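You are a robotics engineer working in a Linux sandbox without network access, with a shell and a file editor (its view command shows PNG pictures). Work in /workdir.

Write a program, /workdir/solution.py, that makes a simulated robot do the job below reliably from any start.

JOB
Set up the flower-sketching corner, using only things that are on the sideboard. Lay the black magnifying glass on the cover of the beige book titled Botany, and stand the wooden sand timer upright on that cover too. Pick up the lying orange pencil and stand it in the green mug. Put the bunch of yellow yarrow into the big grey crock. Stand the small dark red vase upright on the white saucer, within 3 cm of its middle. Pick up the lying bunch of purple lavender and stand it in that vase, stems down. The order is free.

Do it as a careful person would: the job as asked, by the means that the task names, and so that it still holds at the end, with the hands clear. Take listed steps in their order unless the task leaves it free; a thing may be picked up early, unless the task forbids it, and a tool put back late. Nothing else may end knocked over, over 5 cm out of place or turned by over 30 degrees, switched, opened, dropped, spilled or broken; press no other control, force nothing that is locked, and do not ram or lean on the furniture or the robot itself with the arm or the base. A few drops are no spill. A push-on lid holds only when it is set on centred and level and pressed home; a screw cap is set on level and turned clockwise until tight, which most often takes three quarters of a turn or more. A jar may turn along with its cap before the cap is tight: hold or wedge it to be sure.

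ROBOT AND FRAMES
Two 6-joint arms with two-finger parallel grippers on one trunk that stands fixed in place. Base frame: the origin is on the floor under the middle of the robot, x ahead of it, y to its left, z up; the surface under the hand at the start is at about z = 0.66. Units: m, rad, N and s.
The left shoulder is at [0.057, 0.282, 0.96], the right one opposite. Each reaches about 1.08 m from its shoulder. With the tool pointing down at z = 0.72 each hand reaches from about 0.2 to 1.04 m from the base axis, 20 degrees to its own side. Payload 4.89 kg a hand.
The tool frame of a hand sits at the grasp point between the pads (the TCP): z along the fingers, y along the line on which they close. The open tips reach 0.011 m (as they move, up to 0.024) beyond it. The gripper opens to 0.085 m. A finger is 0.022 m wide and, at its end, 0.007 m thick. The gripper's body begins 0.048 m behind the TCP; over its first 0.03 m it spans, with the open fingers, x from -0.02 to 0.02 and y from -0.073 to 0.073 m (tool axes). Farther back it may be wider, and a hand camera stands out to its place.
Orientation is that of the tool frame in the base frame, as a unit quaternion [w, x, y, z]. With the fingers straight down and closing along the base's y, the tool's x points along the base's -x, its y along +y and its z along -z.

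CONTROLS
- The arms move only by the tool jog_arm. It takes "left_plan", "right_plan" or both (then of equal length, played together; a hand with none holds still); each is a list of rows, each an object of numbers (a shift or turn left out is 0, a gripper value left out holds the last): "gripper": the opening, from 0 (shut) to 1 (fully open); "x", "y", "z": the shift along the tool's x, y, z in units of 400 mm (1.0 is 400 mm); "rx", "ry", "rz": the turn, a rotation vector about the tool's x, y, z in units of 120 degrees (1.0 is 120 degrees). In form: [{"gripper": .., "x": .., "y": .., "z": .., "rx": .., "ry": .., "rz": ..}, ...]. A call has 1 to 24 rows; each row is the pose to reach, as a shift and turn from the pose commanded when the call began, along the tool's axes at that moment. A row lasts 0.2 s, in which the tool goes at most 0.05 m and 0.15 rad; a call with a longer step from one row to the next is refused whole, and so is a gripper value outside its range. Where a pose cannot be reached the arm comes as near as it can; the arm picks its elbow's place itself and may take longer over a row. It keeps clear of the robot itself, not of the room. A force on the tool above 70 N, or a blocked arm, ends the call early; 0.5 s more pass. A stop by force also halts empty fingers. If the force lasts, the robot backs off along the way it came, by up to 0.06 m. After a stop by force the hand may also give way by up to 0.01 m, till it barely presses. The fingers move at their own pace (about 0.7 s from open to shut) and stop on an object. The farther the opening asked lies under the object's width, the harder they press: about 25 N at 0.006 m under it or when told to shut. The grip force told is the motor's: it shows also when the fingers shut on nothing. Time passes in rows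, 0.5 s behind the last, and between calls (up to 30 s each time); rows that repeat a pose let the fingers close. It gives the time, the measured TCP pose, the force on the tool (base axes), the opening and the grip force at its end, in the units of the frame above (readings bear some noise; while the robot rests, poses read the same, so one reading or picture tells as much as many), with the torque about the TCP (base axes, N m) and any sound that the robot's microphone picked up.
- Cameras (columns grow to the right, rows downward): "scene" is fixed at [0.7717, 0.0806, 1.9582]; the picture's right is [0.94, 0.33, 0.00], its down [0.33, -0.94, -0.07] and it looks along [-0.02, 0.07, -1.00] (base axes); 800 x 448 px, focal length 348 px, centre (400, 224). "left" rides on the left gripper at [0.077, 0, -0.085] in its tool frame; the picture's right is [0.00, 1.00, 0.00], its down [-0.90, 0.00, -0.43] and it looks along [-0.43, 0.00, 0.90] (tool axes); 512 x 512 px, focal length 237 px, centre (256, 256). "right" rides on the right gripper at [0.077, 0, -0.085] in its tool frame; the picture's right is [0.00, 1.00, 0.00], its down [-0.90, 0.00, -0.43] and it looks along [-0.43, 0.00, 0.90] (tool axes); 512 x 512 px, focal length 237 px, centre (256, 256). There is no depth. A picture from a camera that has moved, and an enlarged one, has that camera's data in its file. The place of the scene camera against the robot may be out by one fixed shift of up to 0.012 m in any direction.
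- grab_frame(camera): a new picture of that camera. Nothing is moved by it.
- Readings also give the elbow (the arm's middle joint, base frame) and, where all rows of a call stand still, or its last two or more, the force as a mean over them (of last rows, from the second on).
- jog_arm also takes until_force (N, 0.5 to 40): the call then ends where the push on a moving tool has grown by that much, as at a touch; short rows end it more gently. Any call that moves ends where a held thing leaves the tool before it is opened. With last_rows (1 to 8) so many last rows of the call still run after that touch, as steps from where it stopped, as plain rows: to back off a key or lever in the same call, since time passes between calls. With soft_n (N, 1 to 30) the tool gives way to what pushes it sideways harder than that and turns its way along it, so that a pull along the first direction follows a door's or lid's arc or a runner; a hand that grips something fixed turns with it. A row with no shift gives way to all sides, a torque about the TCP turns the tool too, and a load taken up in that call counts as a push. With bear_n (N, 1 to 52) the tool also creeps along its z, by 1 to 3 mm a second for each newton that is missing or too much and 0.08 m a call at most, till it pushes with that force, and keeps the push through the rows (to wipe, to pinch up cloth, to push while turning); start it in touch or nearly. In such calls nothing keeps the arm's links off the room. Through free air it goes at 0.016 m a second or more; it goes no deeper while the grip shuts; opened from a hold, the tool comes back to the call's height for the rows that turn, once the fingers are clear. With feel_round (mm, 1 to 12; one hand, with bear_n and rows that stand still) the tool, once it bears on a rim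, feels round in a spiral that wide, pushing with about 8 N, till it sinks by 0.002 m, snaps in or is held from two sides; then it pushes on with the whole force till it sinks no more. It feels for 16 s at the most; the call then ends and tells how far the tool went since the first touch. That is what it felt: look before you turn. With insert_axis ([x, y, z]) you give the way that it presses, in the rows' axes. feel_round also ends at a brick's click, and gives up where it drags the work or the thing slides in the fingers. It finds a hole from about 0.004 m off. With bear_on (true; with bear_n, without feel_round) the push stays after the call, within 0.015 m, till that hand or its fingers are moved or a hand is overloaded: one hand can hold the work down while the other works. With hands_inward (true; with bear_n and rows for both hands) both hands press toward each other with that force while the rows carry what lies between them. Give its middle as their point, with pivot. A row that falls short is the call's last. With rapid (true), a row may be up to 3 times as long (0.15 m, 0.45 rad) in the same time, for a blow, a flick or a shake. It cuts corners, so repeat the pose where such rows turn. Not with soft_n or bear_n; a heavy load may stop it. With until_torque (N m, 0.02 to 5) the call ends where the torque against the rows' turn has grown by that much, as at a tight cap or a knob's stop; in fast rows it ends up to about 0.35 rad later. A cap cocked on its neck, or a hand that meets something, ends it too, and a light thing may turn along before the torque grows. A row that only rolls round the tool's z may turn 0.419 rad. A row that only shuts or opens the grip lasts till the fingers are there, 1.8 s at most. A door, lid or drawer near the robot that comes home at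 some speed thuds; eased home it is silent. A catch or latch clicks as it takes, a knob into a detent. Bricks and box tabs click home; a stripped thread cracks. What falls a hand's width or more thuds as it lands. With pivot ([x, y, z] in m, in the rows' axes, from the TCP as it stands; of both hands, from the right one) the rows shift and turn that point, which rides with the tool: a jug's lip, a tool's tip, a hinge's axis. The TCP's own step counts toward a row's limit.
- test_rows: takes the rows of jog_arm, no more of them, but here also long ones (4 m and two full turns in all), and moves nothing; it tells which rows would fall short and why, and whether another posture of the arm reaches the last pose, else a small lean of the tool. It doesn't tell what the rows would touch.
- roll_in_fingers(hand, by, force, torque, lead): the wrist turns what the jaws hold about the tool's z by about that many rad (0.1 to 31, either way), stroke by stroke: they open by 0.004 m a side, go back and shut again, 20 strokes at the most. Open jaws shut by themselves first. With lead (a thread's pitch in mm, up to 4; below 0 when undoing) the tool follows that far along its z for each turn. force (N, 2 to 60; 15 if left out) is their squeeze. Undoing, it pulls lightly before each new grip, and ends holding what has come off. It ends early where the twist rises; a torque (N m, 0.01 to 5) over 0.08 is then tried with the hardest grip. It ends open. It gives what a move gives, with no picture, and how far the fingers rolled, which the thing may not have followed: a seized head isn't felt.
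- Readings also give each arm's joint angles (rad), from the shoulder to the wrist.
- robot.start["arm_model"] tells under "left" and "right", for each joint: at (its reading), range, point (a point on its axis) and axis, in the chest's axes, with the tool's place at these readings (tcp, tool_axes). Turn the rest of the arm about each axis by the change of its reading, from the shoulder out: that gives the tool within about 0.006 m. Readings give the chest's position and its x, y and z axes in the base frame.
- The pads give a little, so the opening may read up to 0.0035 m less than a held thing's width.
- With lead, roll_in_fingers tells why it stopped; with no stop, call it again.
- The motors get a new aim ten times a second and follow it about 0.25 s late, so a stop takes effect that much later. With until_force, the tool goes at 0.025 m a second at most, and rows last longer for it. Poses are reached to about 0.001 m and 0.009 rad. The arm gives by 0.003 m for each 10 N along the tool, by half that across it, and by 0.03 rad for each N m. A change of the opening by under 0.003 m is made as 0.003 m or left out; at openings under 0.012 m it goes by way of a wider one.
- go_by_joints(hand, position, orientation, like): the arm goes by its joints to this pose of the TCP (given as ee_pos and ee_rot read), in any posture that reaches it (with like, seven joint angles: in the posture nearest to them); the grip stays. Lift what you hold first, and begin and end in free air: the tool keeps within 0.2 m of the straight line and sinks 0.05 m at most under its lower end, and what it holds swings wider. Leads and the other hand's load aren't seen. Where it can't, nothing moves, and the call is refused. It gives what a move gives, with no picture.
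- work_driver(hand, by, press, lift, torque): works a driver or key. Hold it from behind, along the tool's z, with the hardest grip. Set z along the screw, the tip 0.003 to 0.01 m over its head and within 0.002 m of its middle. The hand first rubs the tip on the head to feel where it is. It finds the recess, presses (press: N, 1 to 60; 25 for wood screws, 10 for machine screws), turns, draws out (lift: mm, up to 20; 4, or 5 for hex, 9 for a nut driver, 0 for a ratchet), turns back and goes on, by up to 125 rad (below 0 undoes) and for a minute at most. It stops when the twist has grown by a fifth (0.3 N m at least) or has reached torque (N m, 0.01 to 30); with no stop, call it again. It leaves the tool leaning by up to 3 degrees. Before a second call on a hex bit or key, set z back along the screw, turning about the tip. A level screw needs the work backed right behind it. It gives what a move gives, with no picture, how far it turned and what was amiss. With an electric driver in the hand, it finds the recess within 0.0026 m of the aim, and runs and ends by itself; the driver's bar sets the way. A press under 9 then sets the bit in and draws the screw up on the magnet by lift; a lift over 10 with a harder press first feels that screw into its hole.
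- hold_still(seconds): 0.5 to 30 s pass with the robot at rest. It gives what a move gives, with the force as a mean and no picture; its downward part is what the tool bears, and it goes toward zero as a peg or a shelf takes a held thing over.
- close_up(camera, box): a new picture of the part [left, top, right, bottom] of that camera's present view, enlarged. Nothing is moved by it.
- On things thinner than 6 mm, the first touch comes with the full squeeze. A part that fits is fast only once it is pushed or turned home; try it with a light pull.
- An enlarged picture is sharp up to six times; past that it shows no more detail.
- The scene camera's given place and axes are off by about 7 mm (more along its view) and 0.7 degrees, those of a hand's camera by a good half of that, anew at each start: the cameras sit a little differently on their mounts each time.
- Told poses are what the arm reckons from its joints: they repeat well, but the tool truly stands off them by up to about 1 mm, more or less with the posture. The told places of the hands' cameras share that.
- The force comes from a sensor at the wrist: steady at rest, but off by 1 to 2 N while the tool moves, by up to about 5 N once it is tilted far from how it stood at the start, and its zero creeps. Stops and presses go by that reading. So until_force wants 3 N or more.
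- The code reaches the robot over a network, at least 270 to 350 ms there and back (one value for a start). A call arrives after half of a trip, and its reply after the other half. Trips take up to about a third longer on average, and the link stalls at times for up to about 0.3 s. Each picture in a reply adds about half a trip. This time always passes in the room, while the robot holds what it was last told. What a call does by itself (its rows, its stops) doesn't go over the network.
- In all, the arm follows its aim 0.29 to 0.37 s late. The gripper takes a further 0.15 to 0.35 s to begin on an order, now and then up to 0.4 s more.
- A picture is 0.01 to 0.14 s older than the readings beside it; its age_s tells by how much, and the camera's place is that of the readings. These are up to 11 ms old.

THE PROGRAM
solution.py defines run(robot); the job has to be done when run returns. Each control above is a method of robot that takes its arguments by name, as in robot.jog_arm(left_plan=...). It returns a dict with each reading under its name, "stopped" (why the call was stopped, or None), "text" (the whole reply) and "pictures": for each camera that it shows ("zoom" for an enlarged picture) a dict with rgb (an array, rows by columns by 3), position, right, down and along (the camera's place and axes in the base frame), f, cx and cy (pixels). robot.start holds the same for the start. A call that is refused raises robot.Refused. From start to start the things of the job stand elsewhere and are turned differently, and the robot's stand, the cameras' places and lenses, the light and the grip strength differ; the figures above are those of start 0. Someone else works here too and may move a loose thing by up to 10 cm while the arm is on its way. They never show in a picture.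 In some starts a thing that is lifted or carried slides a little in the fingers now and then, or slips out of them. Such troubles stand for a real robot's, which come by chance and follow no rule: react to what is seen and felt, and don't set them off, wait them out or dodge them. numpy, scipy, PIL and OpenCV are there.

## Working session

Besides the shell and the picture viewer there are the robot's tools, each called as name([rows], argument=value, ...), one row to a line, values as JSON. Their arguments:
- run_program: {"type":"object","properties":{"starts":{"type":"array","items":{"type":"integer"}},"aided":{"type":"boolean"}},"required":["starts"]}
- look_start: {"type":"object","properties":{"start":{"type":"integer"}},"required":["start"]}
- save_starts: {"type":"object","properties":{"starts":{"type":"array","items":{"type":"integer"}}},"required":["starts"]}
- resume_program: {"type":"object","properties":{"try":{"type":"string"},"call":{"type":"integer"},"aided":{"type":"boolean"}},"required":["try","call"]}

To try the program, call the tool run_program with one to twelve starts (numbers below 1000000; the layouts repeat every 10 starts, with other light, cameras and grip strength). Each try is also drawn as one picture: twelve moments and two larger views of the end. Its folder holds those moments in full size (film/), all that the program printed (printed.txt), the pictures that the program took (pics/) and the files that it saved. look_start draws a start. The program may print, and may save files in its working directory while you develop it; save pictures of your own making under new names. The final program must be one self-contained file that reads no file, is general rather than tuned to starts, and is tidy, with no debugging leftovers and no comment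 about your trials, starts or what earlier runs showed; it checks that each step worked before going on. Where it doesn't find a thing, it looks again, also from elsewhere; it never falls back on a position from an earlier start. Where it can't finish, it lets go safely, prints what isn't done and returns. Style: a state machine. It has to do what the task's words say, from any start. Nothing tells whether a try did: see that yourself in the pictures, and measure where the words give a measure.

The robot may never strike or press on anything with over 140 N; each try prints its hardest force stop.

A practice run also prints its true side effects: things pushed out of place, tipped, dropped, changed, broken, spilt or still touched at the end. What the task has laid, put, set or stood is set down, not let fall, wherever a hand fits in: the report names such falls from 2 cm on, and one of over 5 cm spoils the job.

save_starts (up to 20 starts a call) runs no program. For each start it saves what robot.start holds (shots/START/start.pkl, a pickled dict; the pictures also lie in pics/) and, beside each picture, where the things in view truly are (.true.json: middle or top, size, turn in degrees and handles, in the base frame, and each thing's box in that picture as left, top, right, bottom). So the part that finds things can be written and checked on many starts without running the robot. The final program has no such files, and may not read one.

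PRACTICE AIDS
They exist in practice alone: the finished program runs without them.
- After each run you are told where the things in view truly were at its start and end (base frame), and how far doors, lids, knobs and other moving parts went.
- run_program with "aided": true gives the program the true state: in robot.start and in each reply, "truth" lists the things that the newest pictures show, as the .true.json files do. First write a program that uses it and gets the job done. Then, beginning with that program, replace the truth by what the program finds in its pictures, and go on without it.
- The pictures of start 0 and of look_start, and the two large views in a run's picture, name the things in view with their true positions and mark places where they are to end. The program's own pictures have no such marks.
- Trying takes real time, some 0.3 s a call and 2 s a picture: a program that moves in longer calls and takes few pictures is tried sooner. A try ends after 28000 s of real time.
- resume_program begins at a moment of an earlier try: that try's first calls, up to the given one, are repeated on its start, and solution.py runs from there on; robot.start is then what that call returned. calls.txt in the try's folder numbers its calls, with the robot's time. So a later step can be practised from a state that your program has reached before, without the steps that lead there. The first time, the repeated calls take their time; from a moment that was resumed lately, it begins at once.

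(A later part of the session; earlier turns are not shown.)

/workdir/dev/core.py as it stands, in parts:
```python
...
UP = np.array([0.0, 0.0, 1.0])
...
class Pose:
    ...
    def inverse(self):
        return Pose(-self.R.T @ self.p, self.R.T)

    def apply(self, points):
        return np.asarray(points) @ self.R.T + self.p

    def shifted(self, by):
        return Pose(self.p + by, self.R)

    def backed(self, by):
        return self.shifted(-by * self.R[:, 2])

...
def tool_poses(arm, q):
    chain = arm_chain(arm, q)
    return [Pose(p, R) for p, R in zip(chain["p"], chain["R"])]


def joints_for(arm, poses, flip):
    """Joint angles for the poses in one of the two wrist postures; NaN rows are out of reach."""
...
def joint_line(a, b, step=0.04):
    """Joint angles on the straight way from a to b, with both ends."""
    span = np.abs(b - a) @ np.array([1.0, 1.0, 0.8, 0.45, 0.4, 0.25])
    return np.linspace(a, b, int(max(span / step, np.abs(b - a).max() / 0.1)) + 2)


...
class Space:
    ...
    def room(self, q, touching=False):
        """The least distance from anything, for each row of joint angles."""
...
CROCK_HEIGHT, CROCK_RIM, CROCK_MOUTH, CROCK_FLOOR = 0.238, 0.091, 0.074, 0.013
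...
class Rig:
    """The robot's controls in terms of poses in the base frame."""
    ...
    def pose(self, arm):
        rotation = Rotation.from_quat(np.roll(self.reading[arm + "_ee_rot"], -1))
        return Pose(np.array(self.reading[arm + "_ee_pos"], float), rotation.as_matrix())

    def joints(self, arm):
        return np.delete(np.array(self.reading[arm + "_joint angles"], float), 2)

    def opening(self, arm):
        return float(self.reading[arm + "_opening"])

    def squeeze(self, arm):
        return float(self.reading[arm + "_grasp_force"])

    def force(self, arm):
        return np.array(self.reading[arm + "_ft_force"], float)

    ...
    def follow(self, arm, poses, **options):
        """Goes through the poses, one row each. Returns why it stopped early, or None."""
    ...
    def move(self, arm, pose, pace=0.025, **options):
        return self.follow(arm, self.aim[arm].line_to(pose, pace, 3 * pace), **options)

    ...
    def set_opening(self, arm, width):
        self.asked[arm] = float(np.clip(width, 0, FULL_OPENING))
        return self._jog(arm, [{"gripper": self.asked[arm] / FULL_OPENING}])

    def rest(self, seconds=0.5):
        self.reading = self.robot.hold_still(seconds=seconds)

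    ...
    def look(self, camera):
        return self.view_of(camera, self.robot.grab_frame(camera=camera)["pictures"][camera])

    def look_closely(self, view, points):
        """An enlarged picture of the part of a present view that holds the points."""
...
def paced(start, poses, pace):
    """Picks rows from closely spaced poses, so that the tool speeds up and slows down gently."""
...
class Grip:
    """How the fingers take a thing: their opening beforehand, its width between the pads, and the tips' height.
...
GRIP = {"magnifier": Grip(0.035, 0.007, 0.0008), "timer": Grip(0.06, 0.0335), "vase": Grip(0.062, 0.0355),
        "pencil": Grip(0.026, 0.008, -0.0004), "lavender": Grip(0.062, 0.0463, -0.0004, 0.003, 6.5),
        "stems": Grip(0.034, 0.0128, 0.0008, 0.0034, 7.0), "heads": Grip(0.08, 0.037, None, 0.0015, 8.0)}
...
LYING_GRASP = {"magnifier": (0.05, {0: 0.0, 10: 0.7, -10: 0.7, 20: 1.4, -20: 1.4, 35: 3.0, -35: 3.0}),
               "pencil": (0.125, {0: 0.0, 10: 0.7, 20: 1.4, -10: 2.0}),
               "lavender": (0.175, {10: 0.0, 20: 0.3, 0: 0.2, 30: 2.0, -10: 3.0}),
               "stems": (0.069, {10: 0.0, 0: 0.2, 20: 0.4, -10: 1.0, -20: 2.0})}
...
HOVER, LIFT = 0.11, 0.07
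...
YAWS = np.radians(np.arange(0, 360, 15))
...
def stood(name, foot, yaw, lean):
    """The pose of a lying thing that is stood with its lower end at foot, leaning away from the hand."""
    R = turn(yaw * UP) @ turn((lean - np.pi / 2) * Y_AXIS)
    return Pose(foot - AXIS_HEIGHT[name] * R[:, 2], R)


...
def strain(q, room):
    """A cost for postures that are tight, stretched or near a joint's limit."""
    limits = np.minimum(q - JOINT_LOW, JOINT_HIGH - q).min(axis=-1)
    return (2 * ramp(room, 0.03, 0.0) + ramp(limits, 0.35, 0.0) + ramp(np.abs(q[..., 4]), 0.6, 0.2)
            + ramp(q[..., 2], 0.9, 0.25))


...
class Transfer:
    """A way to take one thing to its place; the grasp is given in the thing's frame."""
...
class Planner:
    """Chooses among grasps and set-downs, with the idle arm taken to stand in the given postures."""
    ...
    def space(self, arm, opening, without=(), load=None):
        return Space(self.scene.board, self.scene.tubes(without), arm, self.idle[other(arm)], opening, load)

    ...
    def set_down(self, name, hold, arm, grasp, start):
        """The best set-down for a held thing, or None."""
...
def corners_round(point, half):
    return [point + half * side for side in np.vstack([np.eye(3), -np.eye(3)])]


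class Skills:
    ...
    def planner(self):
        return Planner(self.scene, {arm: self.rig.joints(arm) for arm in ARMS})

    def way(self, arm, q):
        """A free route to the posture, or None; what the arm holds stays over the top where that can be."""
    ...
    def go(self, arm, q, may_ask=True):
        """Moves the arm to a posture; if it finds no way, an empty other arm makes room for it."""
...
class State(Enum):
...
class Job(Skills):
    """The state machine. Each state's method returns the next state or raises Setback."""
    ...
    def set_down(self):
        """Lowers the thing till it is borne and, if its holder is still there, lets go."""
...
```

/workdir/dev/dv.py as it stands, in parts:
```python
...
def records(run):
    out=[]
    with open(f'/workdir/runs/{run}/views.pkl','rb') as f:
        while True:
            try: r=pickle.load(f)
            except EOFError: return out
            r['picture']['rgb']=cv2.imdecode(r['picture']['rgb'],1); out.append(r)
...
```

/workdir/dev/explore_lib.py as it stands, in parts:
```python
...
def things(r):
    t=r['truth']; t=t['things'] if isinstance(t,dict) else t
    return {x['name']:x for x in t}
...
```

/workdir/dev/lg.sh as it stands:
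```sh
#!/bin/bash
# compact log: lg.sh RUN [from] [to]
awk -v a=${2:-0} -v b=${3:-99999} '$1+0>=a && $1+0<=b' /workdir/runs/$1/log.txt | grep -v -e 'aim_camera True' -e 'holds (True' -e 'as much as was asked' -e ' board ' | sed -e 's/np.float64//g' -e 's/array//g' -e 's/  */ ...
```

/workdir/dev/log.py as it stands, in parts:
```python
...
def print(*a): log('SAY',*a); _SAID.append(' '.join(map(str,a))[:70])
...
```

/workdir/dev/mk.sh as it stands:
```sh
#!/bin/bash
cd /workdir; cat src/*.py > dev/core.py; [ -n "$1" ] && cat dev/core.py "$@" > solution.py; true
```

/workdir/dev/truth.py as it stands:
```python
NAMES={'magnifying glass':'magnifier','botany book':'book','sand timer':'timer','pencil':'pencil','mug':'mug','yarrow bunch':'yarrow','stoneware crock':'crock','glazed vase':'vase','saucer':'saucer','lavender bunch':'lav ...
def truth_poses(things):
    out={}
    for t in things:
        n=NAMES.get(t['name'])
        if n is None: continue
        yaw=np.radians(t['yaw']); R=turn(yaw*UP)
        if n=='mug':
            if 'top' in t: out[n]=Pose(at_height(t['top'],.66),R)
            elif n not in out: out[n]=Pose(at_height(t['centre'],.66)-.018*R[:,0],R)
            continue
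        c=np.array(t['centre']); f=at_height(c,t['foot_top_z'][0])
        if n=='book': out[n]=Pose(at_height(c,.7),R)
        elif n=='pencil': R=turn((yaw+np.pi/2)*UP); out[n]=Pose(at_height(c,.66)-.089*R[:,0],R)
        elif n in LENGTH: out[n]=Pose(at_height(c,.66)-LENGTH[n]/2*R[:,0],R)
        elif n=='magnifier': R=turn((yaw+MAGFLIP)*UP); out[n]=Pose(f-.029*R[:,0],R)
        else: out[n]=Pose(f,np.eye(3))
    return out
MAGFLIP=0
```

```bash
cd /workdir; W=130 dev/lg.sh 056_start50 634 | grep -v -e ' see ' -e 'end search' -e 'end recover' -e 'end approach'| head -70; echo ======; W=130 dev/lg.sh 056_start52 150 | grep -v -e ' see ' -e 'end search' -e 'end recover' -e 'end approach' | head -120
```

```text
 634.9 grip l 62.0: 62.4/0.1
 639.9 SEARCH lavender call 274
 646.7 CHOOSE lavender call 281
 646.7 plan lavender right flip 1.0 cost 5.3 lean 0 side 1.0 down [ 0.5006 -0.0979 0.836 ] cpu 0.3
 646.7 APPROACH lavender call 281
 664.9 GRASP lavender call 287
 673.8 feel_for_top 0.0014
 676.1 grip r 43.3: 46.4/12.6
 677.5 squeeze_gently 43.3>46.4/12.8
 677.5 gripped [0. 3.1 0. ] -1.2
 681.8 end grasp ([0.616, 0.193, 0.74], 65.0, 2) cpu 0.8
 681.8 CARRY lavender call 298
 689.3 ODD 301 jog_arm ['heard: thu', 'stopped in row 19 (right hand): the held thing left the tool']
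 693.8 end carry ([0.471, -0.018, 0.671], -156.0, 2) cpu 0.2
 693.8 SAY carry: stopped in row 19 (right hand): the held thing left the tool; the commanded pose is now the measured one
 693.8 RECOVER lavender call 301
 697.5 grip r 40.2: 40.3/0.0
 698.8 holds (False, 0.0403, 0.2)
 700.5 grip r 62.0: 62.4/0.0
 700.5 SEARCH lavender call 305
 705.1 CHOOSE lavender call 310
 705.1 plan lavender left flip 1.0 cost 10.4 lean 31 side 1.0 down [ 0.4915 -0.076 0.8441] cpu 0.1
 705.1 APPROACH lavender call 310
 720.3 GRASP lavender call 315
 729.2 feel_for_top 0.0009
 731.6 grip l 43.3: 43.5/0.1
 734.7 grip l 39.9: 40.6/3.1
 738.3 grip l 43.4: 43.2/0.0
 740.1 grip l 38.6: 40.0/5.2
 743.2 grip l 42.1: 41.9/0.1
 744.8 grip l 37.3: 39.7/6.6
 746.1 squeeze_gently 37.3>39.7/6.7
 746.1 gripped [0. 2.4 0. ] -0.6
 750.4 end grasp ([0.473, -0.019, 0.74], -156.0, 2) cpu 0.8
 750.4 CARRY lavender call 334
 758.1 ODD 337 jog_arm ['heard: thu', 'stopped in row 11 (left hand): the held thing left the tool']
 761.2 end carry ([0.671, -0.155, 0.72], 9.0, 64) cpu 0.1
 761.2 SAY carry: stopped in row 11 (left hand): the held thing left the tool; the commanded pose is now the measured one
 761.2 RECOVER lavender call 337
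 764.8 grip l 34.2: 33.9/0.1
 766.2 holds (False, 0.0339, 0.1)
 767.7 grip l 62.0: 62.1/0.0
 772.7 SEARCH lavender call 342
 777.7 CHOOSE lavender call 347
 777.7 plan pencil left flip 1.0 cost 3.5 lean 10 side -1.0 down [0.3668 0.5728 0.7857] cpu 0.7
 777.7 APPROACH pencil call 347
 791.5 GRASP pencil call 351
 800.1 feel_for_top 0.0011
 802.6 grip l 0.0: 7.0/43.9
 806.1 end grasp ([0.276, 0.162, 0.734], 45.0, 90) cpu 0.4
 806.1 CARRY pencil call 360
 817.3 end carry ([0.363, 0.581, 0.862], -179.0, 163) cpu 0.1
 817.3 ALIGN pencil call 363
 819.0 grip r 85.0: 85.1/0.2
 826.1 hang 1 shift in tool [1.6 0.1 2.1] turn 0.2 eyes [(-99, (0.56))]
 829.5 end align ([0.365, 0.578, 0.862], -179.0, 163) cpu 1.4
 829.5 SET_DOWN pencil call 369
 840.2 lower ((0.0088), ([-4.4, -0.6, 2.1]), 0.007, 45.2)
 842.5 grip l 25.0: 25.0/0.0
 844.7 end set_down ([0.36, 0.588, 0.739], 170.0, 144) cpu 0.3
 844.7 CHECK pencil call 376
 844.7 area orange scene #107 0.0
 848.5 grip l 85.0: 85.1/0.2
 853.2 area orange left #109 3.5
 853.2 end check ([0.36, 0.588, 0.739], 170.0, 144) cpu 0.4
 853.2 CHOOSE pencil call 384
 853.2 REVIEW None call 384
 865.3 area orange scene #117 3.9
 871.7 SAY Not done: the yarrow is in the crock
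 871.7 SAY Not done: the lavender stands in the vase
======
 159.0 GRASP timer call 64
 167.2 grip r 0.0: 33.6/34.4
 170.8 end grasp ([0.742, 0.152, 0.77], -59.0, 0) cpu 0.1
 170.8 CARRY timer call 71
 175.1 end carry ([0.831, -0.246, 0.789], -89.0, 0) cpu 0.1
 175.1 ALIGN timer call 72
 178.1 end align ([0.833, -0.244, 0.789], -89.0, 0) cpu 1.1
 178.1 SET_DOWN timer call 74
 184.6 lower ((0.0005), ([-1. , 0.7, 0.5]), 0.0336, 34.0)
 187.3 grip r 51.6: 51.7/0.0
 189.5 end set_down ([0.833, -0.244, 0.74], -89.0, 0) cpu 0.5
 189.5 CHECK timer call 79
 189.5 end check ([0.833, -0.244, 0.74], -89.0, 0) cpu 0.1
 189.5 CHOOSE timer call 80
 189.5 plan stems left flip 1.0 cost 2.2 lean 20 side -1.0 down [0.4132 0.2113 0.8234] cpu 13.0
 189.5 APPROACH yarrow call 80
 218.3 GRASP yarrow call 85
 227.5 feel_for_top 0.001
 230.0 grip l 9.4: 13.2/11.0
 231.4 squeeze_gently 9.4>12.8/10.9
 231.4 gripped [ 0. -1.8 0. ] 1.7
 236.0 end grasp ([0.47, 0.175, 0.749], -49.0, 1) cpu 1.3
 236.0 CARRY yarrow call 96
 243.5 end carry ([0.41, 0.201, 0.863], 152.0, 91) cpu 0.2
 243.5 HAND_OVER yarrow call 98
 243.5 plan heads right flip 1.0 cost 4.4 lean 90 side -1.0 down [ 0.9881 -0.071 0.873 ] cpu 0.1
 243.5 APPROACH yarrow call 98
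 253.3 GRASP yarrow call 102
 260.2 grip r 35.5: 38.4/6.5
 263.0 grip r 39.0: 38.4/6.1
 264.4 grip r 34.2: 37.6/10.4
 265.8 squeeze_gently 34.2>37.6/10.6
 267.4 grip l 31.2: 30.9/0.1
 273.4 end grasp ([0.41, 0.202, 0.932], 143.0, 91) cpu 0.0
 273.4 CARRY yarrow call 113
 285.2 ODD 118 jog_arm ['heard: thu', 'stopped in row 7 (right hand): the held thing left the tool']
 287.5 end carry ([0.482, 0.282, 0.667], 95.0, 171) cpu 0.3
 287.5 SAY carry: stopped in row 7 (right hand): the held thing left the tool; the commanded pose is now the measured one
 287.5 RECOVER yarrow call 118
 291.3 grip r 31.1: 30.4/0.0
 292.7 holds (False, 0.0304, 0.1)
 294.7 grip r 80.0: 80.4/0.1
 298.5 SEARCH yarrow call 123
 305.4 CHOOSE yarrow call 129
 305.4 plan stems left flip 1.0 cost 3.3 lean 20 side -1.0 down [0.4132 0.2113 0.8234] cpu 13.7
 305.4 APPROACH yarrow call 129
 335.9 GRASP yarrow call 134
 344.9 feel_for_top 0.0012
 348.3 grip l 9.4: 12.8/10.7
 349.7 squeeze_gently 9.4>12.8/10.3
 349.7 gripped [-0.2 -2.2 0. ] 4.5
 354.3 end grasp ([0.482, 0.282, 0.737], 95.0, 172) cpu 1.2
 354.3 CARRY yarrow call 145
 366.9 end carry ([0.409, 0.191, 0.865], 115.0, 84) cpu 0.2
 366.9 HAND_OVER yarrow call 148
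 366.9 plan heads right flip 1.0 cost 4.4 lean 90 side -1.0 down [ 0.9881 -0.071 0.873 ] cpu 0.1
 366.9 APPROACH yarrow call 148
 376.5 GRASP yarrow call 152
 383.2 grip r 35.5: 39.9/11.4
 384.6 squeeze_gently 35.5>39.7/11.1
 384.6 ODD 157 jog_arm ['stopped in row 1 (right hand): the held thing left the tool']
 386.0 grip l 30.8: 30.4/0.1
 392.0 grip r 32.5: 32.3/0.0
 393.4 holds (False, 0.0323, 0.1)
 393.4 end grasp ([0.421, 0.238, 0.677], -90.0, 1) cpu 0.0
 393.4 SAY grasp: the thing has left the fingers
 393.4 RECOVER yarrow call 161
 397.2 grip r 29.4: 29.6/0.0
 398.6 holds (False, 0.0296, 0.1)
 400.5 grip r 80.0: 80.8/0.1
 404.3 SEARCH yarrow call 166
 420.6 CHOOSE yarrow call 174
 420.6 plan stems left flip 1.0 cost 2.6 lean 10 side -1.0 down [0.4132 0.2105 0.8207] cpu 14.0
 420.6 APPROACH yarrow call 174
 450.7 GRASP yarrow call 178
 460.3 feel_for_top 0.0012
 462.8 grip l 9.4: 12.8/9.1
 464.2 squeeze_gently 9.4>12.8/9.0
 464.2 gripped [ 0. -1.1 0. ] 0.1
 468.9 end grasp ([0.421, 0.238, 0.747], -91.0, 2) cpu 1.2
 468.9 CARRY yarrow call 189
 476.7 end carry ([0.412, 0.2, 0.862], -136.0, 89) cpu 0.2
 476.7 HAND_OVER yarrow call 191
 476.7 plan heads right flip 1.0 cost 4.4 lean 90 side -1.0 down [ 0.9881 -0.071 0.873 ] cpu 0.1
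 476.7 APPROACH yarrow call 191
 486.7 GRASP yarrow call 195
 493.6 grip r 35.5: 38.9/8.7
 495.1 squeeze_gently 35.5>38.9/8.0
 496.8 grip l 30.8: 30.9/0.0
 502.6 grip r 32.5: 34.9/7.4
 507.9 end grasp ([0.41, 0.202, 0.931], -102.0, 88) cpu 0.0
 507.9 CARRY yarrow call 206
 529.2 end carry ([0.984, -0.069, 1.029], -149.0, 87) cpu 0.6
 529.2 ALIGN yarrow call 212
 531.4 grip l 85.0: 84.8/0.0
 542.8 hang 1 shift in tool [-11.8 0.5 13.7] turn 1.8 eyes [(144, (0.44))]
 545.7 end align ([0.984, -0.072, 1.029], -149.0, 87) cpu 0.7
 545.7 SET_DOWN yarrow call 220
 560.0 ODD 224 jog_arm ['stopped in row 7 (right hand): the held thing left the tool']
 566.2 grip r 29.4: 31.9/5.8
 569.1 lower ((0.0173), ([-0.5, 0.4, -0.1]), 0.0313, 4.1)
 571.4 grip r 49.3: 49.6/0.1
 573.7 end set_down ([1.0, -0.083, 0.755], -111.0, 53) cpu 0.1
 573.7 CHECK yarrow call 231
 573.7 area yellow right #58 2.8
 573.7 end check ([1.0, -0.083, 0.755], -111.0, 53) cpu 0.0
 573.7 CHOOSE yarrow call 232
 573.7 plan vase right flip 1.0 cost 0.4 lean 0 side -1.0 down [ 0.5461 -0.0093 0.774 ] cpu 0.2
 573.7 APPROACH vase call 232
 595.7 GRASP vase call 242
 604.8 grip r 0.0: 35.3/34.5
 608.5 end grasp ([0.7, 0.021, 0.785], 92.0, 0) cpu 0.1
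 608.5 CARRY vase call 249
 610.9 end carry ([0.546, -0.01, 0.766], 92.0, 1) cpu 0.0
 610.9 ALIGN vase call 250
 612.7 end align ([0.545, -0.01, 0.766], 92.0, 0) cpu 0.1
 612.7 SET_DOWN vase call 252
 618.8 lower ((-0.0012), ([0.6, 1.1, 0.4]), 0.0353, 34.2)
 621.2 grip r 53.3: 53.6/0.1
 623.4 end set_down ([0.545, -0.01, 0.72], 92.0, 0) cpu 0.1
```

```bash
cd /workdir; cat dev/dv.py; cat dev/mkres.py; python3 - <<'EOF'
exec(open('/workdir/dev/dv.py').read())
R=records('056_start50')
for i,r in enumerate(R):
    if r['name']=='yarrow': print(i,r['camera'],r['state'],r['hold'],round(r['reading']['time_s']),end=' | ')
EOF
sed -n 130,142p runs/056_start50/calls.txt | cut -c1-150
```

```text
import sys; sys.path.insert(0,'/workdir/dev')
from core import *
import pickle,time,json,glob
exec(open('/workdir/dev/truth.py').read())
np.set_printoptions(precision=4,suppress=True,linewidth=170)
def records(run):
    out=[]
    with open(f'/workdir/runs/{run}/views.pkl','rb') as f:
        while True:
            try: r=pickle.load(f)
            except EOFError: return out
            r['picture']['rgb']=cv2.imdecode(r['picture']['rgb'],1); out.append(r)
def view_of(r,error=None):
    class R: start=r['reading']
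    rig=Rig(R); rig.camera_error=r['error'] if error is None else error
    return rig.view_of(r['camera'],r['picture'])
def montage(ims,cols,size=None,path='/workdir/dev/o.png'):
    size=size or ims[0].shape[1::-1]; ims=[np.clip(i,0,255).astype('u1') for i in ims]; ims=[np.dstack([i]*3) if i.ndim==2 else i for i in ims]
    out=[]
    for i in ims:
        k=min(size[0]/i.shape[1],size[1]/i.shape[0]); i=cv2.resize(i,None,fx=k,fy=k,interpolation=cv2.INTER_AREA if k<1 else cv2.INTER_CUBIC)[:size[1],:size[0]]
        o=np.zeros((size[1],size[0],3),'u1'); o[:i.shape[0],:i.shape[1]]=i; out.append(o)
    out+=[out[0]*0]*(-len(out)%cols)
    cv2.imwrite(path,np.vstack([np.hstack(out[k:k+cols]) for k in range(0,len(out),cols)])[...,::-1])
# mkres.py RUN VIEWINDEX "placed names" [extra.py]: solution.py that takes up the job with the scene known at that view
import sys,subprocess
exec(open('/workdir/dev/dv.py').read())
run,i,placed=sys.argv[1],int(sys.argv[2]),sys.argv[3].split()
R=records(run); r=R[i]; b,cl=pickle.load(open(f'/workdir/runs/{run}/scene.pkl','rb'))
L=lambda x: np.asarray(x,float).tolist()
eye=L(R[0]['picture']['position'])
txt=f'''
def _survey(s):
    b=Board(np.array({L(b['origin'])}),np.array({L(b['inward'])}),{float(b['depth'])},tuple({L(b['ends'])}),{float(b['z'])})
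    s.scene=Scene(b,{{k:Pose(np.array(p),np.array(R)) for k,(p,R) in { {k:(L(p),L(R)) for k,(p,R) in r['things'].items()} }.items()}},[tuple(t) for t in {L(cl)}],set({placed}))
    s.rig.camera_error={{k:np.array(v) for k,v in { {k:L(v) for k,v in r['error'].items()} }.items()}}
    spots=[b.point(u,v) for u in np.arange(b.ends[0]-.15,b.ends[1],.12) for v in (-.1,-.25,-.38)]
    cl=[(*p[:2],-1,.1,b.z+.25) for p in spots if min(gap(p,shoulder(a)) for a in ARMS)>.36]
    for a in ARMS: s.parking[a]=parking_posture(Space(b,cl,a,np.array([-.9,-.5,1.6,1.1,1.57,0]),FULL_OPENING),a,np.array({eye}))
    return experiment(s) if 'experiment' in globals() else State.CHOOSE
Job.survey=_survey
'''
open('/tmp/res.py','w').write(txt)
subprocess.run(['bash','/workdir/dev/mk.sh','dev/truth.py','dev/log.py','/tmp/res.py']+sys.argv[4:])
25 left approach stems 179 | 26 left grasp stems 185 | 27 left grasp stems 192 | 28 left grasp stems 196 | 29 scene search stems 218 | 30 scene search stems 218 | 31 scene search stems 218 | 32 scene search stems 218 | 33 left approach stems 246 | 34 left grasp stems 251 | 35 scene search stems 261 | 36 scene search stems 261 | 37 scene search stems 261 | 38 scene search stems 261 | 39 left approach stems 289 | 40 left grasp stems 294 | 41 left grasp stems 301 | 42 left grasp stems 305 | 43 right approach heads 326 | 44 scene search heads 377 | 45 scene search heads 377 | 46 scene search heads 377 | 47 scene search heads 377 | 48 left approach stems 398 | 49 left grasp stems 403 | 50 left grasp stems 410 | 51 left grasp stems 420 | 52 right approach heads 441 | 53 scene search heads 486 | 54 scene search heads 486 | 55 scene search heads 486 | 56 scene search heads 486 | 57 left search heads 499 | 58 left search heads 503 | 59 left search heads 507 | 60 right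 search heads 524 | 61 right search heads 527 | 62 right search heads 531 | 63 scene search heads 531 | 64 scene search heads 531 | 65 right search heads 545 | 66 right search heads 545 | 67 right search heads 548 | 68 right search heads 548 | 130 326.4 s grab_frame
131 328.2 s jog_arm
132 329.9 s jog_arm
133 332.9 s jog_arm
134 334.7 s jog_arm
135 336.0 s hold_still
136 337.9 s jog_arm
137 339.4 s jog_arm
138 340.8 s hold_still
139 342.1 s jog_arm
140 344.3 s jog_arm
141 346.2 s hold_still
142 348.0 s jog_arm
```

```bash
cd /workdir; cat > /tmp/x1.py <<'EOF'
from PIL import Image
def run(robot):
    rig=Rig(robot); ims=[]
    def snap():
        tcp=rig.pose('right').p
        for c in ('left','right'):
            v=rig.look(c); z=rig.look_closely(v,corners_round(tcp,0.06 if c=='left' else 0.05)); ims.append(cv2.resize(z.rgb,(512,512)))
    def say(t):
        y=[x for x in (rig.reading.get('truth') or []) if 'yarrow' in x['name']]
        print(t,f"L {rig.opening('left')*1000:.1f}/{rig.squeeze('left'):.1f} R {rig.opening('right')*1000:.1f}/{rig.squeeze('right'):.1f}",rig.force('right'),y and (y[0]['centre'],y[0]['yaw'],y[0]['tilt']))
    say('start'); snap(); rig.rest(4); say('rest')
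    rig.set_opening('left',0.0145); rig.rest(); say('loose'); snap()
    rig.rest(3); say('rest'); 
    print(rig.pose('right').p,rig.pose('right').R.round(2).tolist())
    Image.fromarray(np.vstack([np.hstack(ims[:2]),np.hstack(ims[2:4])])).save('x.png')
EOF
bash dev/mk.sh /tmp/x1.py
```

```text
(no output)
```

resume_program(try="056_start50", call=138, aided=true)

```text
start 50: the program ran to its end; ended at 356 s after 12 calls; force stops 0; side effects: cut yarrow broken; cut yarrow is still touched; picture: runs/057_start50/film.png
truly, at the start (base frame, m): magnifying glass middle [0.772, 0.004, 0.664], turned 54.0 degrees; botany book middle [0.773, -0.237, 0.696], turned -36.0 degrees; sand timer middle [0.727, 0.198, 0.7], turned 89.0 degrees; pencil middle [0.276, 0.162, 0.664], turned 45.0 degrees; yarrow bunch middle [0.435, 0.211, 0.678], turned -49.0 degrees; stoneware crock middle [0.969, -0.066, 0.779], turned 126.0 degrees; glazed vase middle [0.616, 0.067, 0.715], turned 80.0 degrees; saucer middle [0.489, -0.094, 0.669], turned -133.0 degrees; lavender bunch middle [0.525, 0.402, 0.671], turned 161.0 degrees
truly, at the end (base frame, m): magnifying glass middle [0.792, -0.21, 0.704], turned -30.0 degrees; botany book middle [0.773, -0.237, 0.696], turned -36.0 degrees; sand timer middle [0.756, -0.267, 0.74], turned 59.0 degrees; pencil middle [0.276, 0.162, 0.664], turned 45.0 degrees; mug top [0.371, 0.572, 0.667], turned -111.0 degrees; yarrow bunch middle [0.456, 0.259, 0.855], turned -84.0 degrees; stoneware crock middle [0.969, -0.066, 0.779], turned 126.0 degrees; glazed vase middle [0.616, 0.067, 0.715], turned 80.0 degrees; saucer middle [0.489, -0.094, 0.669], turned -133.0 degrees; lavender bunch middle [0.525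, 0.402, 0.671], turned 161.0 degrees; red vase top [0.616, 0.067, 0.665], turned 80.0 degrees; mint bunch middle [0.264, 0.411, 0.67], turned 127.0 degrees; mug middle [0.365, 0.555, 0.707], turned -111.0 degrees
truly, parts that move: right sideboard door turns from 0 (shut) to 100 (open) degrees: 0 at the start, 0 to 0 on the way, 0 at the end; middle sideboard door turns from 0 (shut) to 100 (open) degrees: 0 at the start, 0 to 0 on the way, 0 at the end
start L 12.2/8.4 R 36.8/8.6 [ 0.9 -1.6  0.7] ([0.46, 0.253, 0.864], 123.0, 91)
rest L 12.2/8.3 R 36.8/8.0 [ 0.6 -1.5  0.8] ([0.46, 0.253, 0.864], 122.0, 91)
loose L 15.4/0.5 R 33.9/0.0 [ 0.3 -1.6 -0.4] ([0.456, 0.259, 0.855], -84.0, 84)
rest L 15.4/0.6 R 33.9/0.1 [ 0.4 -1.5 -0.4] ([0.456, 0.259, 0.855], -84.0, 84)
[0.4425 0.2511 0.9633] [[-0.86, -0.26, 0.44], [-0.23, 0.96, 0.12], [-0.46, 0.0, -0.89]]
```

View /workdir/runs/057_start50/x.png

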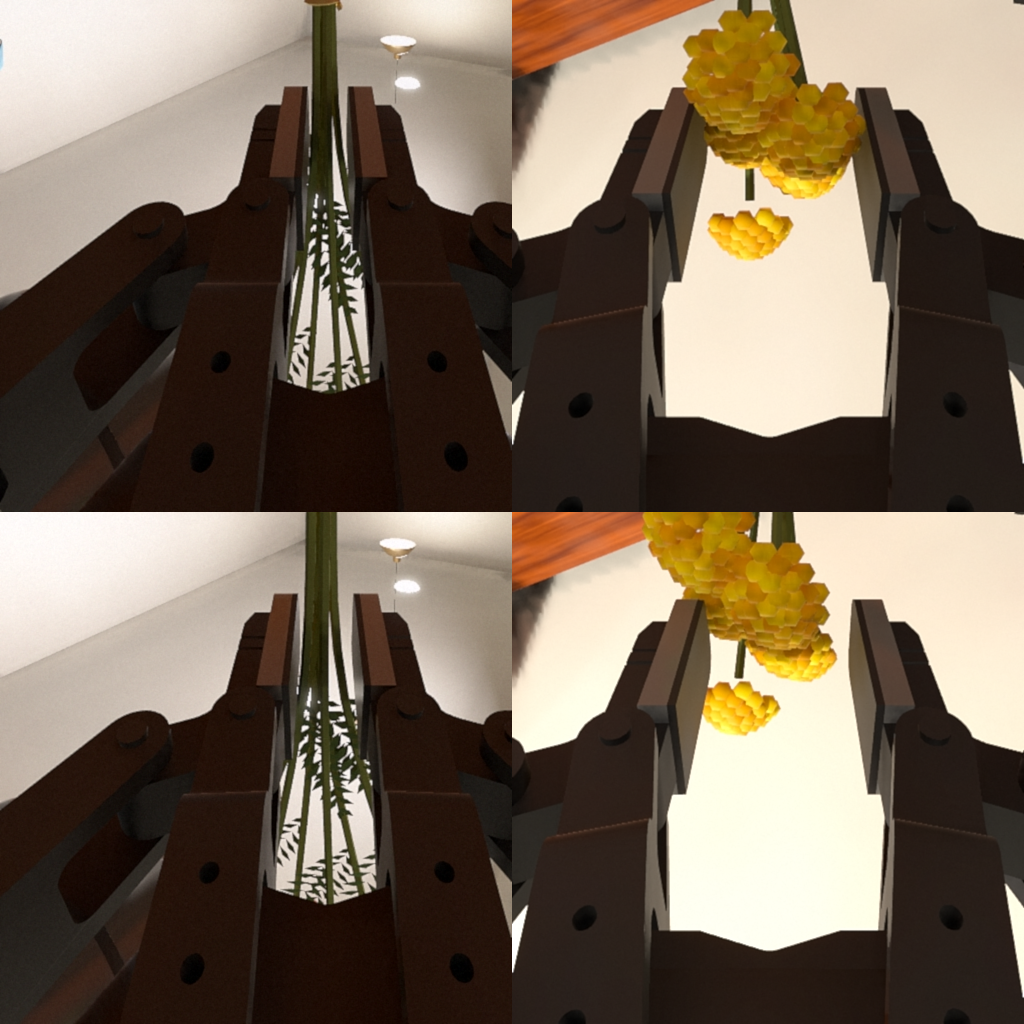

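```bash
cd /workdir; sed -n '72,82p;118,124p' runs/056_start50/calls.txt | cut -c1-150 | tr '\n' ';'; printf 'def run(robot):\n    pass\n' > solution.py
```

```text
72 188.7 s jog_arm;73 190.7 s jog_arm;74 191.9 s jog_arm;75 192.2 s grab_frame;76 194.6 s jog_arm;77 195.9 s hold_still;78 196.2 s grab_frame;79 198.7 s jog_arm;80 200.4 s jog_arm;81 202.2 s hold_still;82 204.1 s jog_arm;118 301.1 s jog_arm;119 301.4 s grab_frame;120 303.8 s jog_arm;121 305.1 s hold_still;122 305.5 s grab_frame;123 307.9 s jog_arm;124 309.6 s jog_arm;
```

resume_program(try="056_start50", call=78)

```text
start 50: the program ran to its end; ended at 197 s after 0 calls; force stops 0; side effects: cut yarrow is still touched; picture: runs/058_start50/film.png
truly, at the start (base frame, m): magnifying glass middle [0.772, 0.004, 0.664], turned 54.0 degrees; botany book middle [0.773, -0.237, 0.696], turned -36.0 degrees; sand timer middle [0.727, 0.198, 0.7], turned 89.0 degrees; pencil middle [0.276, 0.162, 0.664], turned 45.0 degrees; yarrow bunch middle [0.435, 0.211, 0.678], turned -49.0 degrees; stoneware crock middle [0.969, -0.066, 0.779], turned 126.0 degrees; glazed vase middle [0.616, 0.067, 0.715], turned 80.0 degrees; saucer middle [0.489, -0.094, 0.669], turned -133.0 degrees; lavender bunch middle [0.525, 0.402, 0.671], turned 161.0 degrees
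truly, at the end (base frame, m): magnifying glass middle [0.792, -0.21, 0.704], turned -30.0 degrees; botany book middle [0.773, -0.237, 0.696], turned -36.0 degrees; sand timer middle [0.756, -0.267, 0.74], turned 59.0 degrees; pencil middle [0.276, 0.162, 0.664], turned 45.0 degrees; yarrow bunch middle [0.435, 0.211, 0.678], turned -49.0 degrees; stoneware crock middle [0.969, -0.066, 0.779], turned 126.0 degrees; glazed vase middle [0.616, 0.067, 0.715], turned 80.0 degrees; saucer middle [0.489, -0.094, 0.669], turned -133.0 degrees; lavender bunch middle [0.525, 0.402, 0.671], turned 161.0 degrees; mint bunch middle [0.264, 0.411, 0.67], turned 127.0 degrees; mug middle [0.365, 0.555, 0.707], turned -111.0 degrees; middle sideboard door middle [0.232, 0.11, 0.399], turned to 0.0 degrees (shut 0.0, open 100.0)
truly, parts that move: right sideboard door turns from 0 (shut) to 100 (open) degrees: 0 at the start, 0 to 0 on the way, 0 at the end; middle sideboard door turns from 0 (shut) to 100 (open) degrees: 0 at the start, 0 to 0 on the way, 0 at the end
```

resume_program(try="056_start50", call=133)

```text
start 50: the program ran to its end; ended at 333 s after 0 calls; force stops 0; side effects: cut yarrow broken; cut yarrow is still touched; picture: runs/059_start50/film.png
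truly, at the start (base frame, m): magnifying glass middle [0.772, 0.004, 0.664], turned 54.0 degrees; botany book middle [0.773, -0.237, 0.696], turned -36.0 degrees; sand timer middle [0.727, 0.198, 0.7], turned 89.0 degrees; pencil middle [0.276, 0.162, 0.664], turned 45.0 degrees; yarrow bunch middle [0.435, 0.211, 0.678], turned -49.0 degrees; stoneware crock middle [0.969, -0.066, 0.779], turned 126.0 degrees; glazed vase middle [0.616, 0.067, 0.715], turned 80.0 degrees; saucer middle [0.489, -0.094, 0.669], turned -133.0 degrees; lavender bunch middle [0.525, 0.402, 0.671], turned 161.0 degrees
truly, at the end (base frame, m): magnifying glass middle [0.792, -0.21, 0.704], turned -30.0 degrees; botany book middle [0.773, -0.237, 0.696], turned -36.0 degrees; sand timer middle [0.756, -0.267, 0.74], turned 59.0 degrees; pencil middle [0.276, 0.162, 0.664], turned 45.0 degrees; mug top [0.371, 0.572, 0.667], turned -111.0 degrees; yarrow bunch middle [0.46, 0.253, 0.864], turned -126.0 degrees; stoneware crock middle [0.969, -0.066, 0.779], turned 126.0 degrees; glazed vase middle [0.616, 0.067, 0.715], turned 80.0 degrees; saucer middle [0.489, -0.094, 0.669], turned -133.0 degrees; lavender bunch middle [0.525, 0.402, 0.671], turned 161.0 degrees; red vase top [0.616, 0.067, 0.665], turned 80.0 degrees; mint bunch middle [0.264, 0.411, 0.67], turned 127.0 degrees; mug middle [0.365, 0.555, 0.707], turned -111.0 degrees
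truly, parts that move: middle sideboard door turns from 0 (shut) to 100 (open) degrees: 0 at the start, 0 to 0 on the way, 0 at the end
```

resume_program(try="056_start50", call=119)

```text
start 50: the program ran to its end; ended at 302 s after 0 calls; force stops 0; side effects: none; picture: runs/060_start50/film.png
truly, at the start (base frame, m): magnifying glass middle [0.772, 0.004, 0.664], turned 54.0 degrees; botany book middle [0.773, -0.237, 0.696], turned -36.0 degrees; sand timer middle [0.727, 0.198, 0.7], turned 89.0 degrees; pencil middle [0.276, 0.162, 0.664], turned 45.0 degrees; yarrow bunch middle [0.435, 0.211, 0.678], turned -49.0 degrees; stoneware crock middle [0.969, -0.066, 0.779], turned 126.0 degrees; glazed vase middle [0.616, 0.067, 0.715], turned 80.0 degrees; saucer middle [0.489, -0.094, 0.669], turned -133.0 degrees; lavender bunch middle [0.525, 0.402, 0.671], turned 161.0 degrees
truly, at the end (base frame, m): magnifying glass middle [0.792, -0.21, 0.704], turned -30.0 degrees; botany book middle [0.773, -0.237, 0.696], turned -36.0 degrees; sand timer middle [0.756, -0.267, 0.74], turned 59.0 degrees; pencil middle [0.276, 0.162, 0.664], turned 45.0 degrees; mug top [0.371, 0.572, 0.667], turned -111.0 degrees; yarrow bunch middle [0.349, 0.205, 0.678], turned -57.0 degrees; stoneware crock middle [0.969, -0.066, 0.779], turned 126.0 degrees; glazed vase middle [0.616, 0.067, 0.715], turned 80.0 degrees; saucer middle [0.489, -0.094, 0.669], turned -133.0 degrees; lavender bunch middle [0.525, 0.402, 0.671], turned 161.0 degrees; mint bunch middle [0.264, 0.411, 0.67], turned 127.0 degrees; middle sideboard door middle [0.232, 0.11, 0.399], turned to 0.0 degrees (shut 0.0, open 100.0); mug middle [0.365, 0.555, 0.707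], turned -111.0 degrees; geranium bunch middle [-0.025, 0.556, 0.679], turned -45.0 degrees
truly, parts that move: middle sideboard door turns from 0 (shut) to 100 (open) degrees: 0 at the start, 0 to 0 on the way, 0 at the end
```

```bash
cd /workdir; W=130 dev/lg.sh 056_start57 100 290 | grep -e CHOOSE -e 'see yarrow' -e plan -e grip -e HAND -e lower -e hang; W=130 dev/lg.sh 056_start53 | grep -B12 -A14 SAY | grep -v ' see '
```

```text
 101.3 grip r 25.2: 25.2/0.0
 103.4 CHOOSE magnifier call 41
 103.4 plan timer right flip 1.0 cost 0.6 lean 0 side -1.0 down [ 0.8279 -0.3147 0.775 ] cpu 0.5
 120.0 grip r 0.0: 33.5/29.4
 138.2 lower ((-0.0013), ([-0.2, 0. , 1.1]), 0.0335, 29.7)
 140.6 grip r 51.5: 52.0/0.1
 142.7 CHOOSE timer call 62
 142.7 plan stems left flip 1.0 cost 2.6 lean 20 side -1.0 down [0.3779 0.1756 0.8234] cpu 13.8
 169.1 see yarrow #25x1 0.52/0.97 [0.402 0.184 0.66 ] -47 find_near
 174.6 see yarrow #26x1 0.68/0.56 [0.402 0.184 0.66 ] -48 match_in_place
 182.0 see yarrow #27x1 0.68/0.48 [0.401 0.184 0.66 ] -47 match_in_place
 185.1 grip l 9.4: 12.7/8.7
 186.5 see yarrow #28x1 0.69/0.38 [0.402 0.184 0.66 ] -46 match_in_place
 186.5 gripped [-0.1 0.4 0. ] 1.7
 200.1 HAND_OVER yarrow call 82
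 200.1 plan heads right flip 1.0 cost 3.1 lean 90 side -1.0 down [ 0.9379 -0.1419 0.873 ] cpu 0.2
 215.8 grip r 35.5: 38.0/7.3
 218.9 grip r 39.0: 39.3/0.2
 220.4 grip r 34.2: 37.2/9.4
 223.8 grip l 30.7: 30.8/0.2
 246.8 grip l 85.0: 84.8/0.0
 255.8 see end #31x1 0.45/1.00 [-0.192 0.003 0. ] 2 sight_lower_end
 255.8 hang 1 shift in tool [-3.1 0.1 -0.2] turn 1.9 eyes [(137, (0.57))]
 276.4 lower ((0.0023), ([-0.4, 0.2, 0.2]), 0.0364, 3.9)
 278.5 grip r 54.4: 54.9/0.1
 280.6 CHOOSE yarrow call 117
 280.6 plan vase right flip 1.0 cost 0.7 lean 0 side -1.0 down [ 0.4519 -0.1078 0.774 ] cpu 0.2
 238.1 ALIGN yarrow call 98
 240.1 grip l 85.0: 85.3/0.0
 246.8 hang 1 shift in tool [-11.3 0.3 2.3] turn 1.7 eyes [(141, (0.43))]
 249.2 end align ([0.933, -0.145, 1.031], -175.0, 92) cpu 0.7
 249.2 SET_DOWN yarrow call 104
 266.8 ODD 110 jog_arm ['stopped in row 5 (right hand): the held thing left the tool']
 270.6 ODD 112 jog_arm ['stopped in row 1 (right hand): the held thing left the tool']
 273.0 grip r 32.5: 36.4/0.1
 274.3 holds (False, 0.0326, 0.1)
 274.3 end set_down ([0.934, -0.124, 0.751], 179.0, 120) cpu 0.0
 274.3 SAY set_down: the thing has left the fingers
 274.3 RECOVER yarrow call 113
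 277.8 grip r 29.4: 29.6/0.0
 279.1 holds (False, 0.0296, 0.1)
 281.0 grip r 80.0: 79.9/0.0
 284.7 end recover ([0.934, -0.124, 0.751], 179.0, 120) cpu 0.0
 284.7 SEARCH yarrow call 118
 346.4 area yellow scene #43 2.9
 346.4 end search ([0.934, -0.124, 0.751], 179.0, 120) cpu 23.2
```

```bash
cd /workdir; cat > /tmp/x2.py <<'EOF'
GRIP['stems']=Grip(0.034,0.0105,0.0008)
LYING_GRASP['stems']=(0.045,LYING_GRASP['stems'][1])
def _ho(s):
    rig=s.rig; t=s.transfer; arm=t.arm; c=s.scene.things['crock'].p
    best=None
    for yaw in YAWS:
        P=stood('yarrow',c+(CROCK_HEIGHT+0.03)*UP,yaw,0.0)@t.grasp
        q=joints_for(arm,[P],np.sign(rig.joints(arm)[4]))[0]
        if np.isnan(q).any(): continue
        r=s.planner().space(arm,0.02,['yarrow']).room(q)[0]
        k=strain(q,r)
        if r>0.005 and (best is None or k<best[0]): best=(k,q)
    s.go(arm,best[1]); rig.rest(); builtins.print('over',TRUTH['yarrow bunch']['centre'],rig.opening(arm),rig.squeeze(arm))
    rig.set_opening(arm,0.04); rig.rest(2); rig.move(arm,rig.aim[arm].backed(0.08)); return State.DONE
Job.hand_over=_ho
EOF
python3 dev/mkres.py 056_start57 25 "magnifier timer" /tmp/x2.py
```

```text
(no output)
```

resume_program(try="056_start57", call=62, aided=true)

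```text
start 57: the program ran to its end; ended at 191 s after 18 calls; force stops 0; side effects: cut yarrow broken; cut yarrow is still touched; picture: runs/061_start57/film.png
truly, at the start (base frame, m): magnifying glass middle [0.691, -0.131, 0.664], turned 42.0 degrees; botany book middle [0.809, -0.343, 0.696], turned -36.0 degrees; sand timer middle [0.569, -0.001, 0.7], turned 66.0 degrees; pencil middle [0.312, 0.056, 0.664], turned 45.0 degrees; mug top [0.429, 0.415, 0.667], turned -77.0 degrees; yarrow bunch middle [0.471, 0.105, 0.678], turned -49.0 degrees; stoneware crock middle [0.938, -0.148, 0.779], turned -45.0 degrees; glazed vase middle [0.747, 0.082, 0.715], turned -53.0 degrees; saucer middle [0.45, -0.11, 0.669], turned -65.0 degrees; lavender bunch middle [0.609, 0.2, 0.671], turned 125.0 degrees; red vase top [0.747, 0.082, 0.665], turned -53.0 degrees
truly, at the end (base frame, m): magnifying glass middle [0.785, -0.372, 0.704], turned -30.0 degrees; botany book middle [0.809, -0.343, 0.696], turned -36.0 degrees; sand timer middle [0.829, -0.317, 0.74], turned 51.0 degrees; pencil middle [0.312, 0.056, 0.664], turned 45.0 degrees; mug top [0.429, 0.415, 0.667], turned -77.0 degrees; yarrow bunch middle [0.376, 0.167, 0.862], turned 143.0 degrees; stoneware crock middle [0.938, -0.148, 0.779], turned -45.0 degrees; glazed vase middle [0.747, 0.082, 0.715], turned -53.0 degrees; saucer middle [0.45, -0.11, 0.669], turned -65.0 degrees; lavender bunch middle [0.609, 0.2, 0.671], turned 125.0 degrees; red vase top [0.747, 0.082, 0.665], turned -53.0 degrees; mint bunch middle [0.3, 0.305, 0.67], turned 127.0 degrees; mug middle [0.433, 0.398, 0.707], turned -77.0 degrees; middle sideboard door middle [0.267, 0.004, 0.399], turned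 to 0.0 degrees (shut 0.0, open 100.0)
truly, parts that move: right sideboard door turns from 0 (shut) to 100 (open) degrees: 0 at the start, 0 to 0 on the way, 0 at the end; middle sideboard door turns from 0 (shut) to 100 (open) degrees: 0 at the start, 0 to 0 on the way, 0 at the end
CRASH ine 1789, in run
    state = getattr(self, state.name.lower())()
  File "solution.py", line 2238, in _ho
    s.go(arm,best[1]); rig.rest(); builtins.print('over',TRUTH['yarrow bunch']['centre'],rig.opening(arm),rig.squeeze(arm))
             ~~~~^^^
TypeError: 'NoneType' object is not subscriptable
```

```bash
cd /workdir; sed -i '1,2d' /tmp/x2.py; cat >> /tmp/x2.py <<'EOF'
_tr=Planner.transfers
Planner.transfers=lambda s,name,hold,present,count=3: _tr(s,name,hold,{'right':present['right']} if hold=='stems' else present,count)
Planner.takeover=lambda *a: True
EOF
sed -i 's/for yaw in YAWS:/for yaw,ln in product(YAWS,(0,.2,-.2)):/; s/yaw,0.0)@t.grasp/yaw,ln)@t.grasp/; s/k=strain(q,r)/k=strain(q,r)+abs(ln)/' /tmp/x2.py
python3 dev/mkres.py 056_start57 25 "magnifier timer" /tmp/x2.py
```

```text
(no output)
```

resume_program(try="056_start57", call=62, aided=true)

```text
start 57: the program ran to its end; ended at 198 s after 26 calls; force stops 0; side effects: cut yarrow on the floor; cut yarrow was dropped, not set down; picture: runs/062_start57/film.png
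truly, at the start (base frame, m): magnifying glass middle [0.691, -0.131, 0.664], turned 42.0 degrees; botany book middle [0.809, -0.343, 0.696], turned -36.0 degrees; sand timer middle [0.569, -0.001, 0.7], turned 66.0 degrees; pencil middle [0.312, 0.056, 0.664], turned 45.0 degrees; mug top [0.429, 0.415, 0.667], turned -77.0 degrees; yarrow bunch middle [0.471, 0.105, 0.678], turned -49.0 degrees; stoneware crock middle [0.938, -0.148, 0.779], turned -45.0 degrees; glazed vase middle [0.747, 0.082, 0.715], turned -53.0 degrees; saucer middle [0.45, -0.11, 0.669], turned -65.0 degrees; lavender bunch middle [0.609, 0.2, 0.671], turned 125.0 degrees; red vase top [0.747, 0.082, 0.665], turned -53.0 degrees
truly, at the end (base frame, m): magnifying glass middle [0.785, -0.372, 0.704], turned -30.0 degrees; botany book middle [0.809, -0.343, 0.696], turned -36.0 degrees; sand timer middle [0.829, -0.317, 0.74], turned 51.0 degrees; pencil middle [0.312, 0.056, 0.664], turned 45.0 degrees; mug top [0.429, 0.415, 0.667], turned -77.0 degrees; yarrow bunch middle [1.05, -0.389, 0.018], turned -86.0 degrees; stoneware crock middle [0.938, -0.148, 0.779], turned -45.0 degrees; glazed vase middle [0.747, 0.082, 0.715], turned -53.0 degrees; saucer middle [0.45, -0.11, 0.669], turned -65.0 degrees; lavender bunch middle [0.609, 0.2, 0.671], turned 125.0 degrees; red vase top [0.747, 0.082, 0.665], turned -53.0 degrees; tea plant book middle [0.809, -0.343, 0.687], turned -45.0 degrees; wild herb book middle [0.809, -0.343, 0.666], turned -53.0 degrees
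over [0.952, -0.145, 1.033] 0.0127 11.3
Not done: the yarrow is in the crock | Not done: the vase stands on the saucer | Not done: the lavender stands in the vase | Not done: the pencil stands in the mug
```

```bash
cd /workdir; W=130 dev/lg.sh 056_start57 250 265 | grep -e SET_DOWN; cat > /tmp/x3.py <<'EOF'
def run(robot):
    rig=Rig(robot); rig.move('right',rig.aim['right'].shifted(-0.04*UP),0.01); print(rig.pose('right').p)
    rig.set_opening('right',0.06); rig.rest(2); rig.move('right',rig.aim['right'].backed(0.07))
EOF
bash dev/mk.sh /tmp/x3.py
```

```text
 258.4 SET_DOWN yarrow call 109
```

resume_program(try="056_start57", call=109)

```text
start 57: the program ran to its end; ended at 266 s after 4 calls; force stops 0; side effects: none; picture: runs/063_start57/film.png
truly, at the start (base frame, m): magnifying glass middle [0.691, -0.131, 0.664], turned 42.0 degrees; botany book middle [0.809, -0.343, 0.696], turned -36.0 degrees; sand timer middle [0.569, -0.001, 0.7], turned 66.0 degrees; pencil middle [0.312, 0.056, 0.664], turned 45.0 degrees; mug top [0.429, 0.415, 0.667], turned -77.0 degrees; yarrow bunch middle [0.471, 0.105, 0.678], turned -49.0 degrees; stoneware crock middle [0.938, -0.148, 0.779], turned -45.0 degrees; glazed vase middle [0.747, 0.082, 0.715], turned -53.0 degrees; saucer middle [0.45, -0.11, 0.669], turned -65.0 degrees; lavender bunch middle [0.609, 0.2, 0.671], turned 125.0 degrees; red vase top [0.747, 0.082, 0.665], turned -53.0 degrees
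truly, at the end (base frame, m): magnifying glass middle [0.785, -0.372, 0.704], turned -30.0 degrees; botany book middle [0.809, -0.343, 0.696], turned -36.0 degrees; sand timer middle [0.829, -0.317, 0.74], turned 51.0 degrees; pencil middle [0.312, 0.056, 0.664], turned 45.0 degrees; mug top [0.429, 0.415, 0.667], turned -77.0 degrees; yarrow bunch middle [0.936, -0.14, 0.756], turned -6.0 degrees; stoneware crock middle [0.938, -0.148, 0.779], turned -45.0 degrees; glazed vase middle [0.747, 0.082, 0.715], turned -53.0 degrees; saucer middle [0.45, -0.11, 0.669], turned -65.0 degrees; lavender bunch middle [0.609, 0.2, 0.671], turned 125.0 degrees; red vase top [0.747, 0.082, 0.665], turned -53.0 degrees
[ 0.8998 -0.1562  1.0872]
```

```bash
cd /workdir; sed -n '262,270p' runs/056_start50/calls.txt | cut -c1-150 | tr '\n' ';'; python3 - <<'EOF'
exec(open('/workdir/dev/dv.py').read())
R=records('056_start50')
for i,r in enumerate(R):
    if r['name']=='lavender' and r['state']=='grasp': print(i,r['camera'],r['state'],r['hold'],round(r['reading']['time_s']),end=' | ')
EOF
cat > /tmp/x4.py <<'EOF'
from PIL import Image
def experiment(s):
    rig=s.rig; arm='left'; ims=[]
    def snap():
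        v=rig.look(arm); z=rig.look_closely(v,corners_round(rig.pose(arm).p,0.05)); ims.append(cv2.resize(z.rgb,(400,400)))
    def say(t):
        y=TRUTH['lavender bunch']; T=rig.pose(arm)
        builtins.print(t,f"{rig.opening(arm)*1000:.1f}/{rig.squeeze(arm):.1f}",(T.inverse().apply(y['centre'])*1000).round(0),round(np.degrees(np.arccos(-T.R[2,2]))),end=' | ')
    snap(); say('start'); rig.rest(12); rig.look(arm); say('rest')
    thing=s.scene.things['lavender']; grasp=thing.inverse()@rig.pose(arm).shifted(-LIFT*UP)
    t=Transfer('lavender','lavender',arm,0,thing,grasp,None,None); s.held[arm]=t; s.transfer=t
    d=s.planner().set_down('lavender','lavender',arm,grasp,rig.joints(arm)); c=s.way(arm,d.q_above)
    for a,b in zip(c,c[1:]):
        P=paced(rig.aim[arm],tool_poses(arm,joint_line(a,b,0.004)),0.028)
        for k in range(0,len(P),8):
            st=rig.follow(arm,P[k:k+8]); snap(); say(k)
            if st: builtins.print(st[:50]); break
        if st: break
    ims=(ims+[ims[0]*0]*6)[:6]
    Image.fromarray(np.vstack([np.hstack(ims[:3]),np.hstack(ims[3:6])])).save('x.png')
    return State.DONE
EOF
```

```text
262 612.3 s grab_frame;263 615.4 s jog_arm;264 616.7 s hold_still;265 617.0 s grab_frame;266 619.2 s jog_arm;267 621.0 s jog_arm;268 622.8 s jog_arm;269 628.1 s jog_arm;270 630.0 s hold_still;76 left grasp lavender 605 | 77 left grasp lavender 612 | 78 left grasp lavender 617 | 84 right grasp lavender 667 | 85 right grasp lavender 674 | 86 right grasp lavender 678 | 92 left grasp lavender 722 | 93 left grasp lavender 729 | 94 left grasp lavender 746 | 
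```

```bash
cd /workdir; python3 dev/mkres.py 056_start50 78 "magnifier timer vase" /tmp/x4.py
```

```text
(no output)
```

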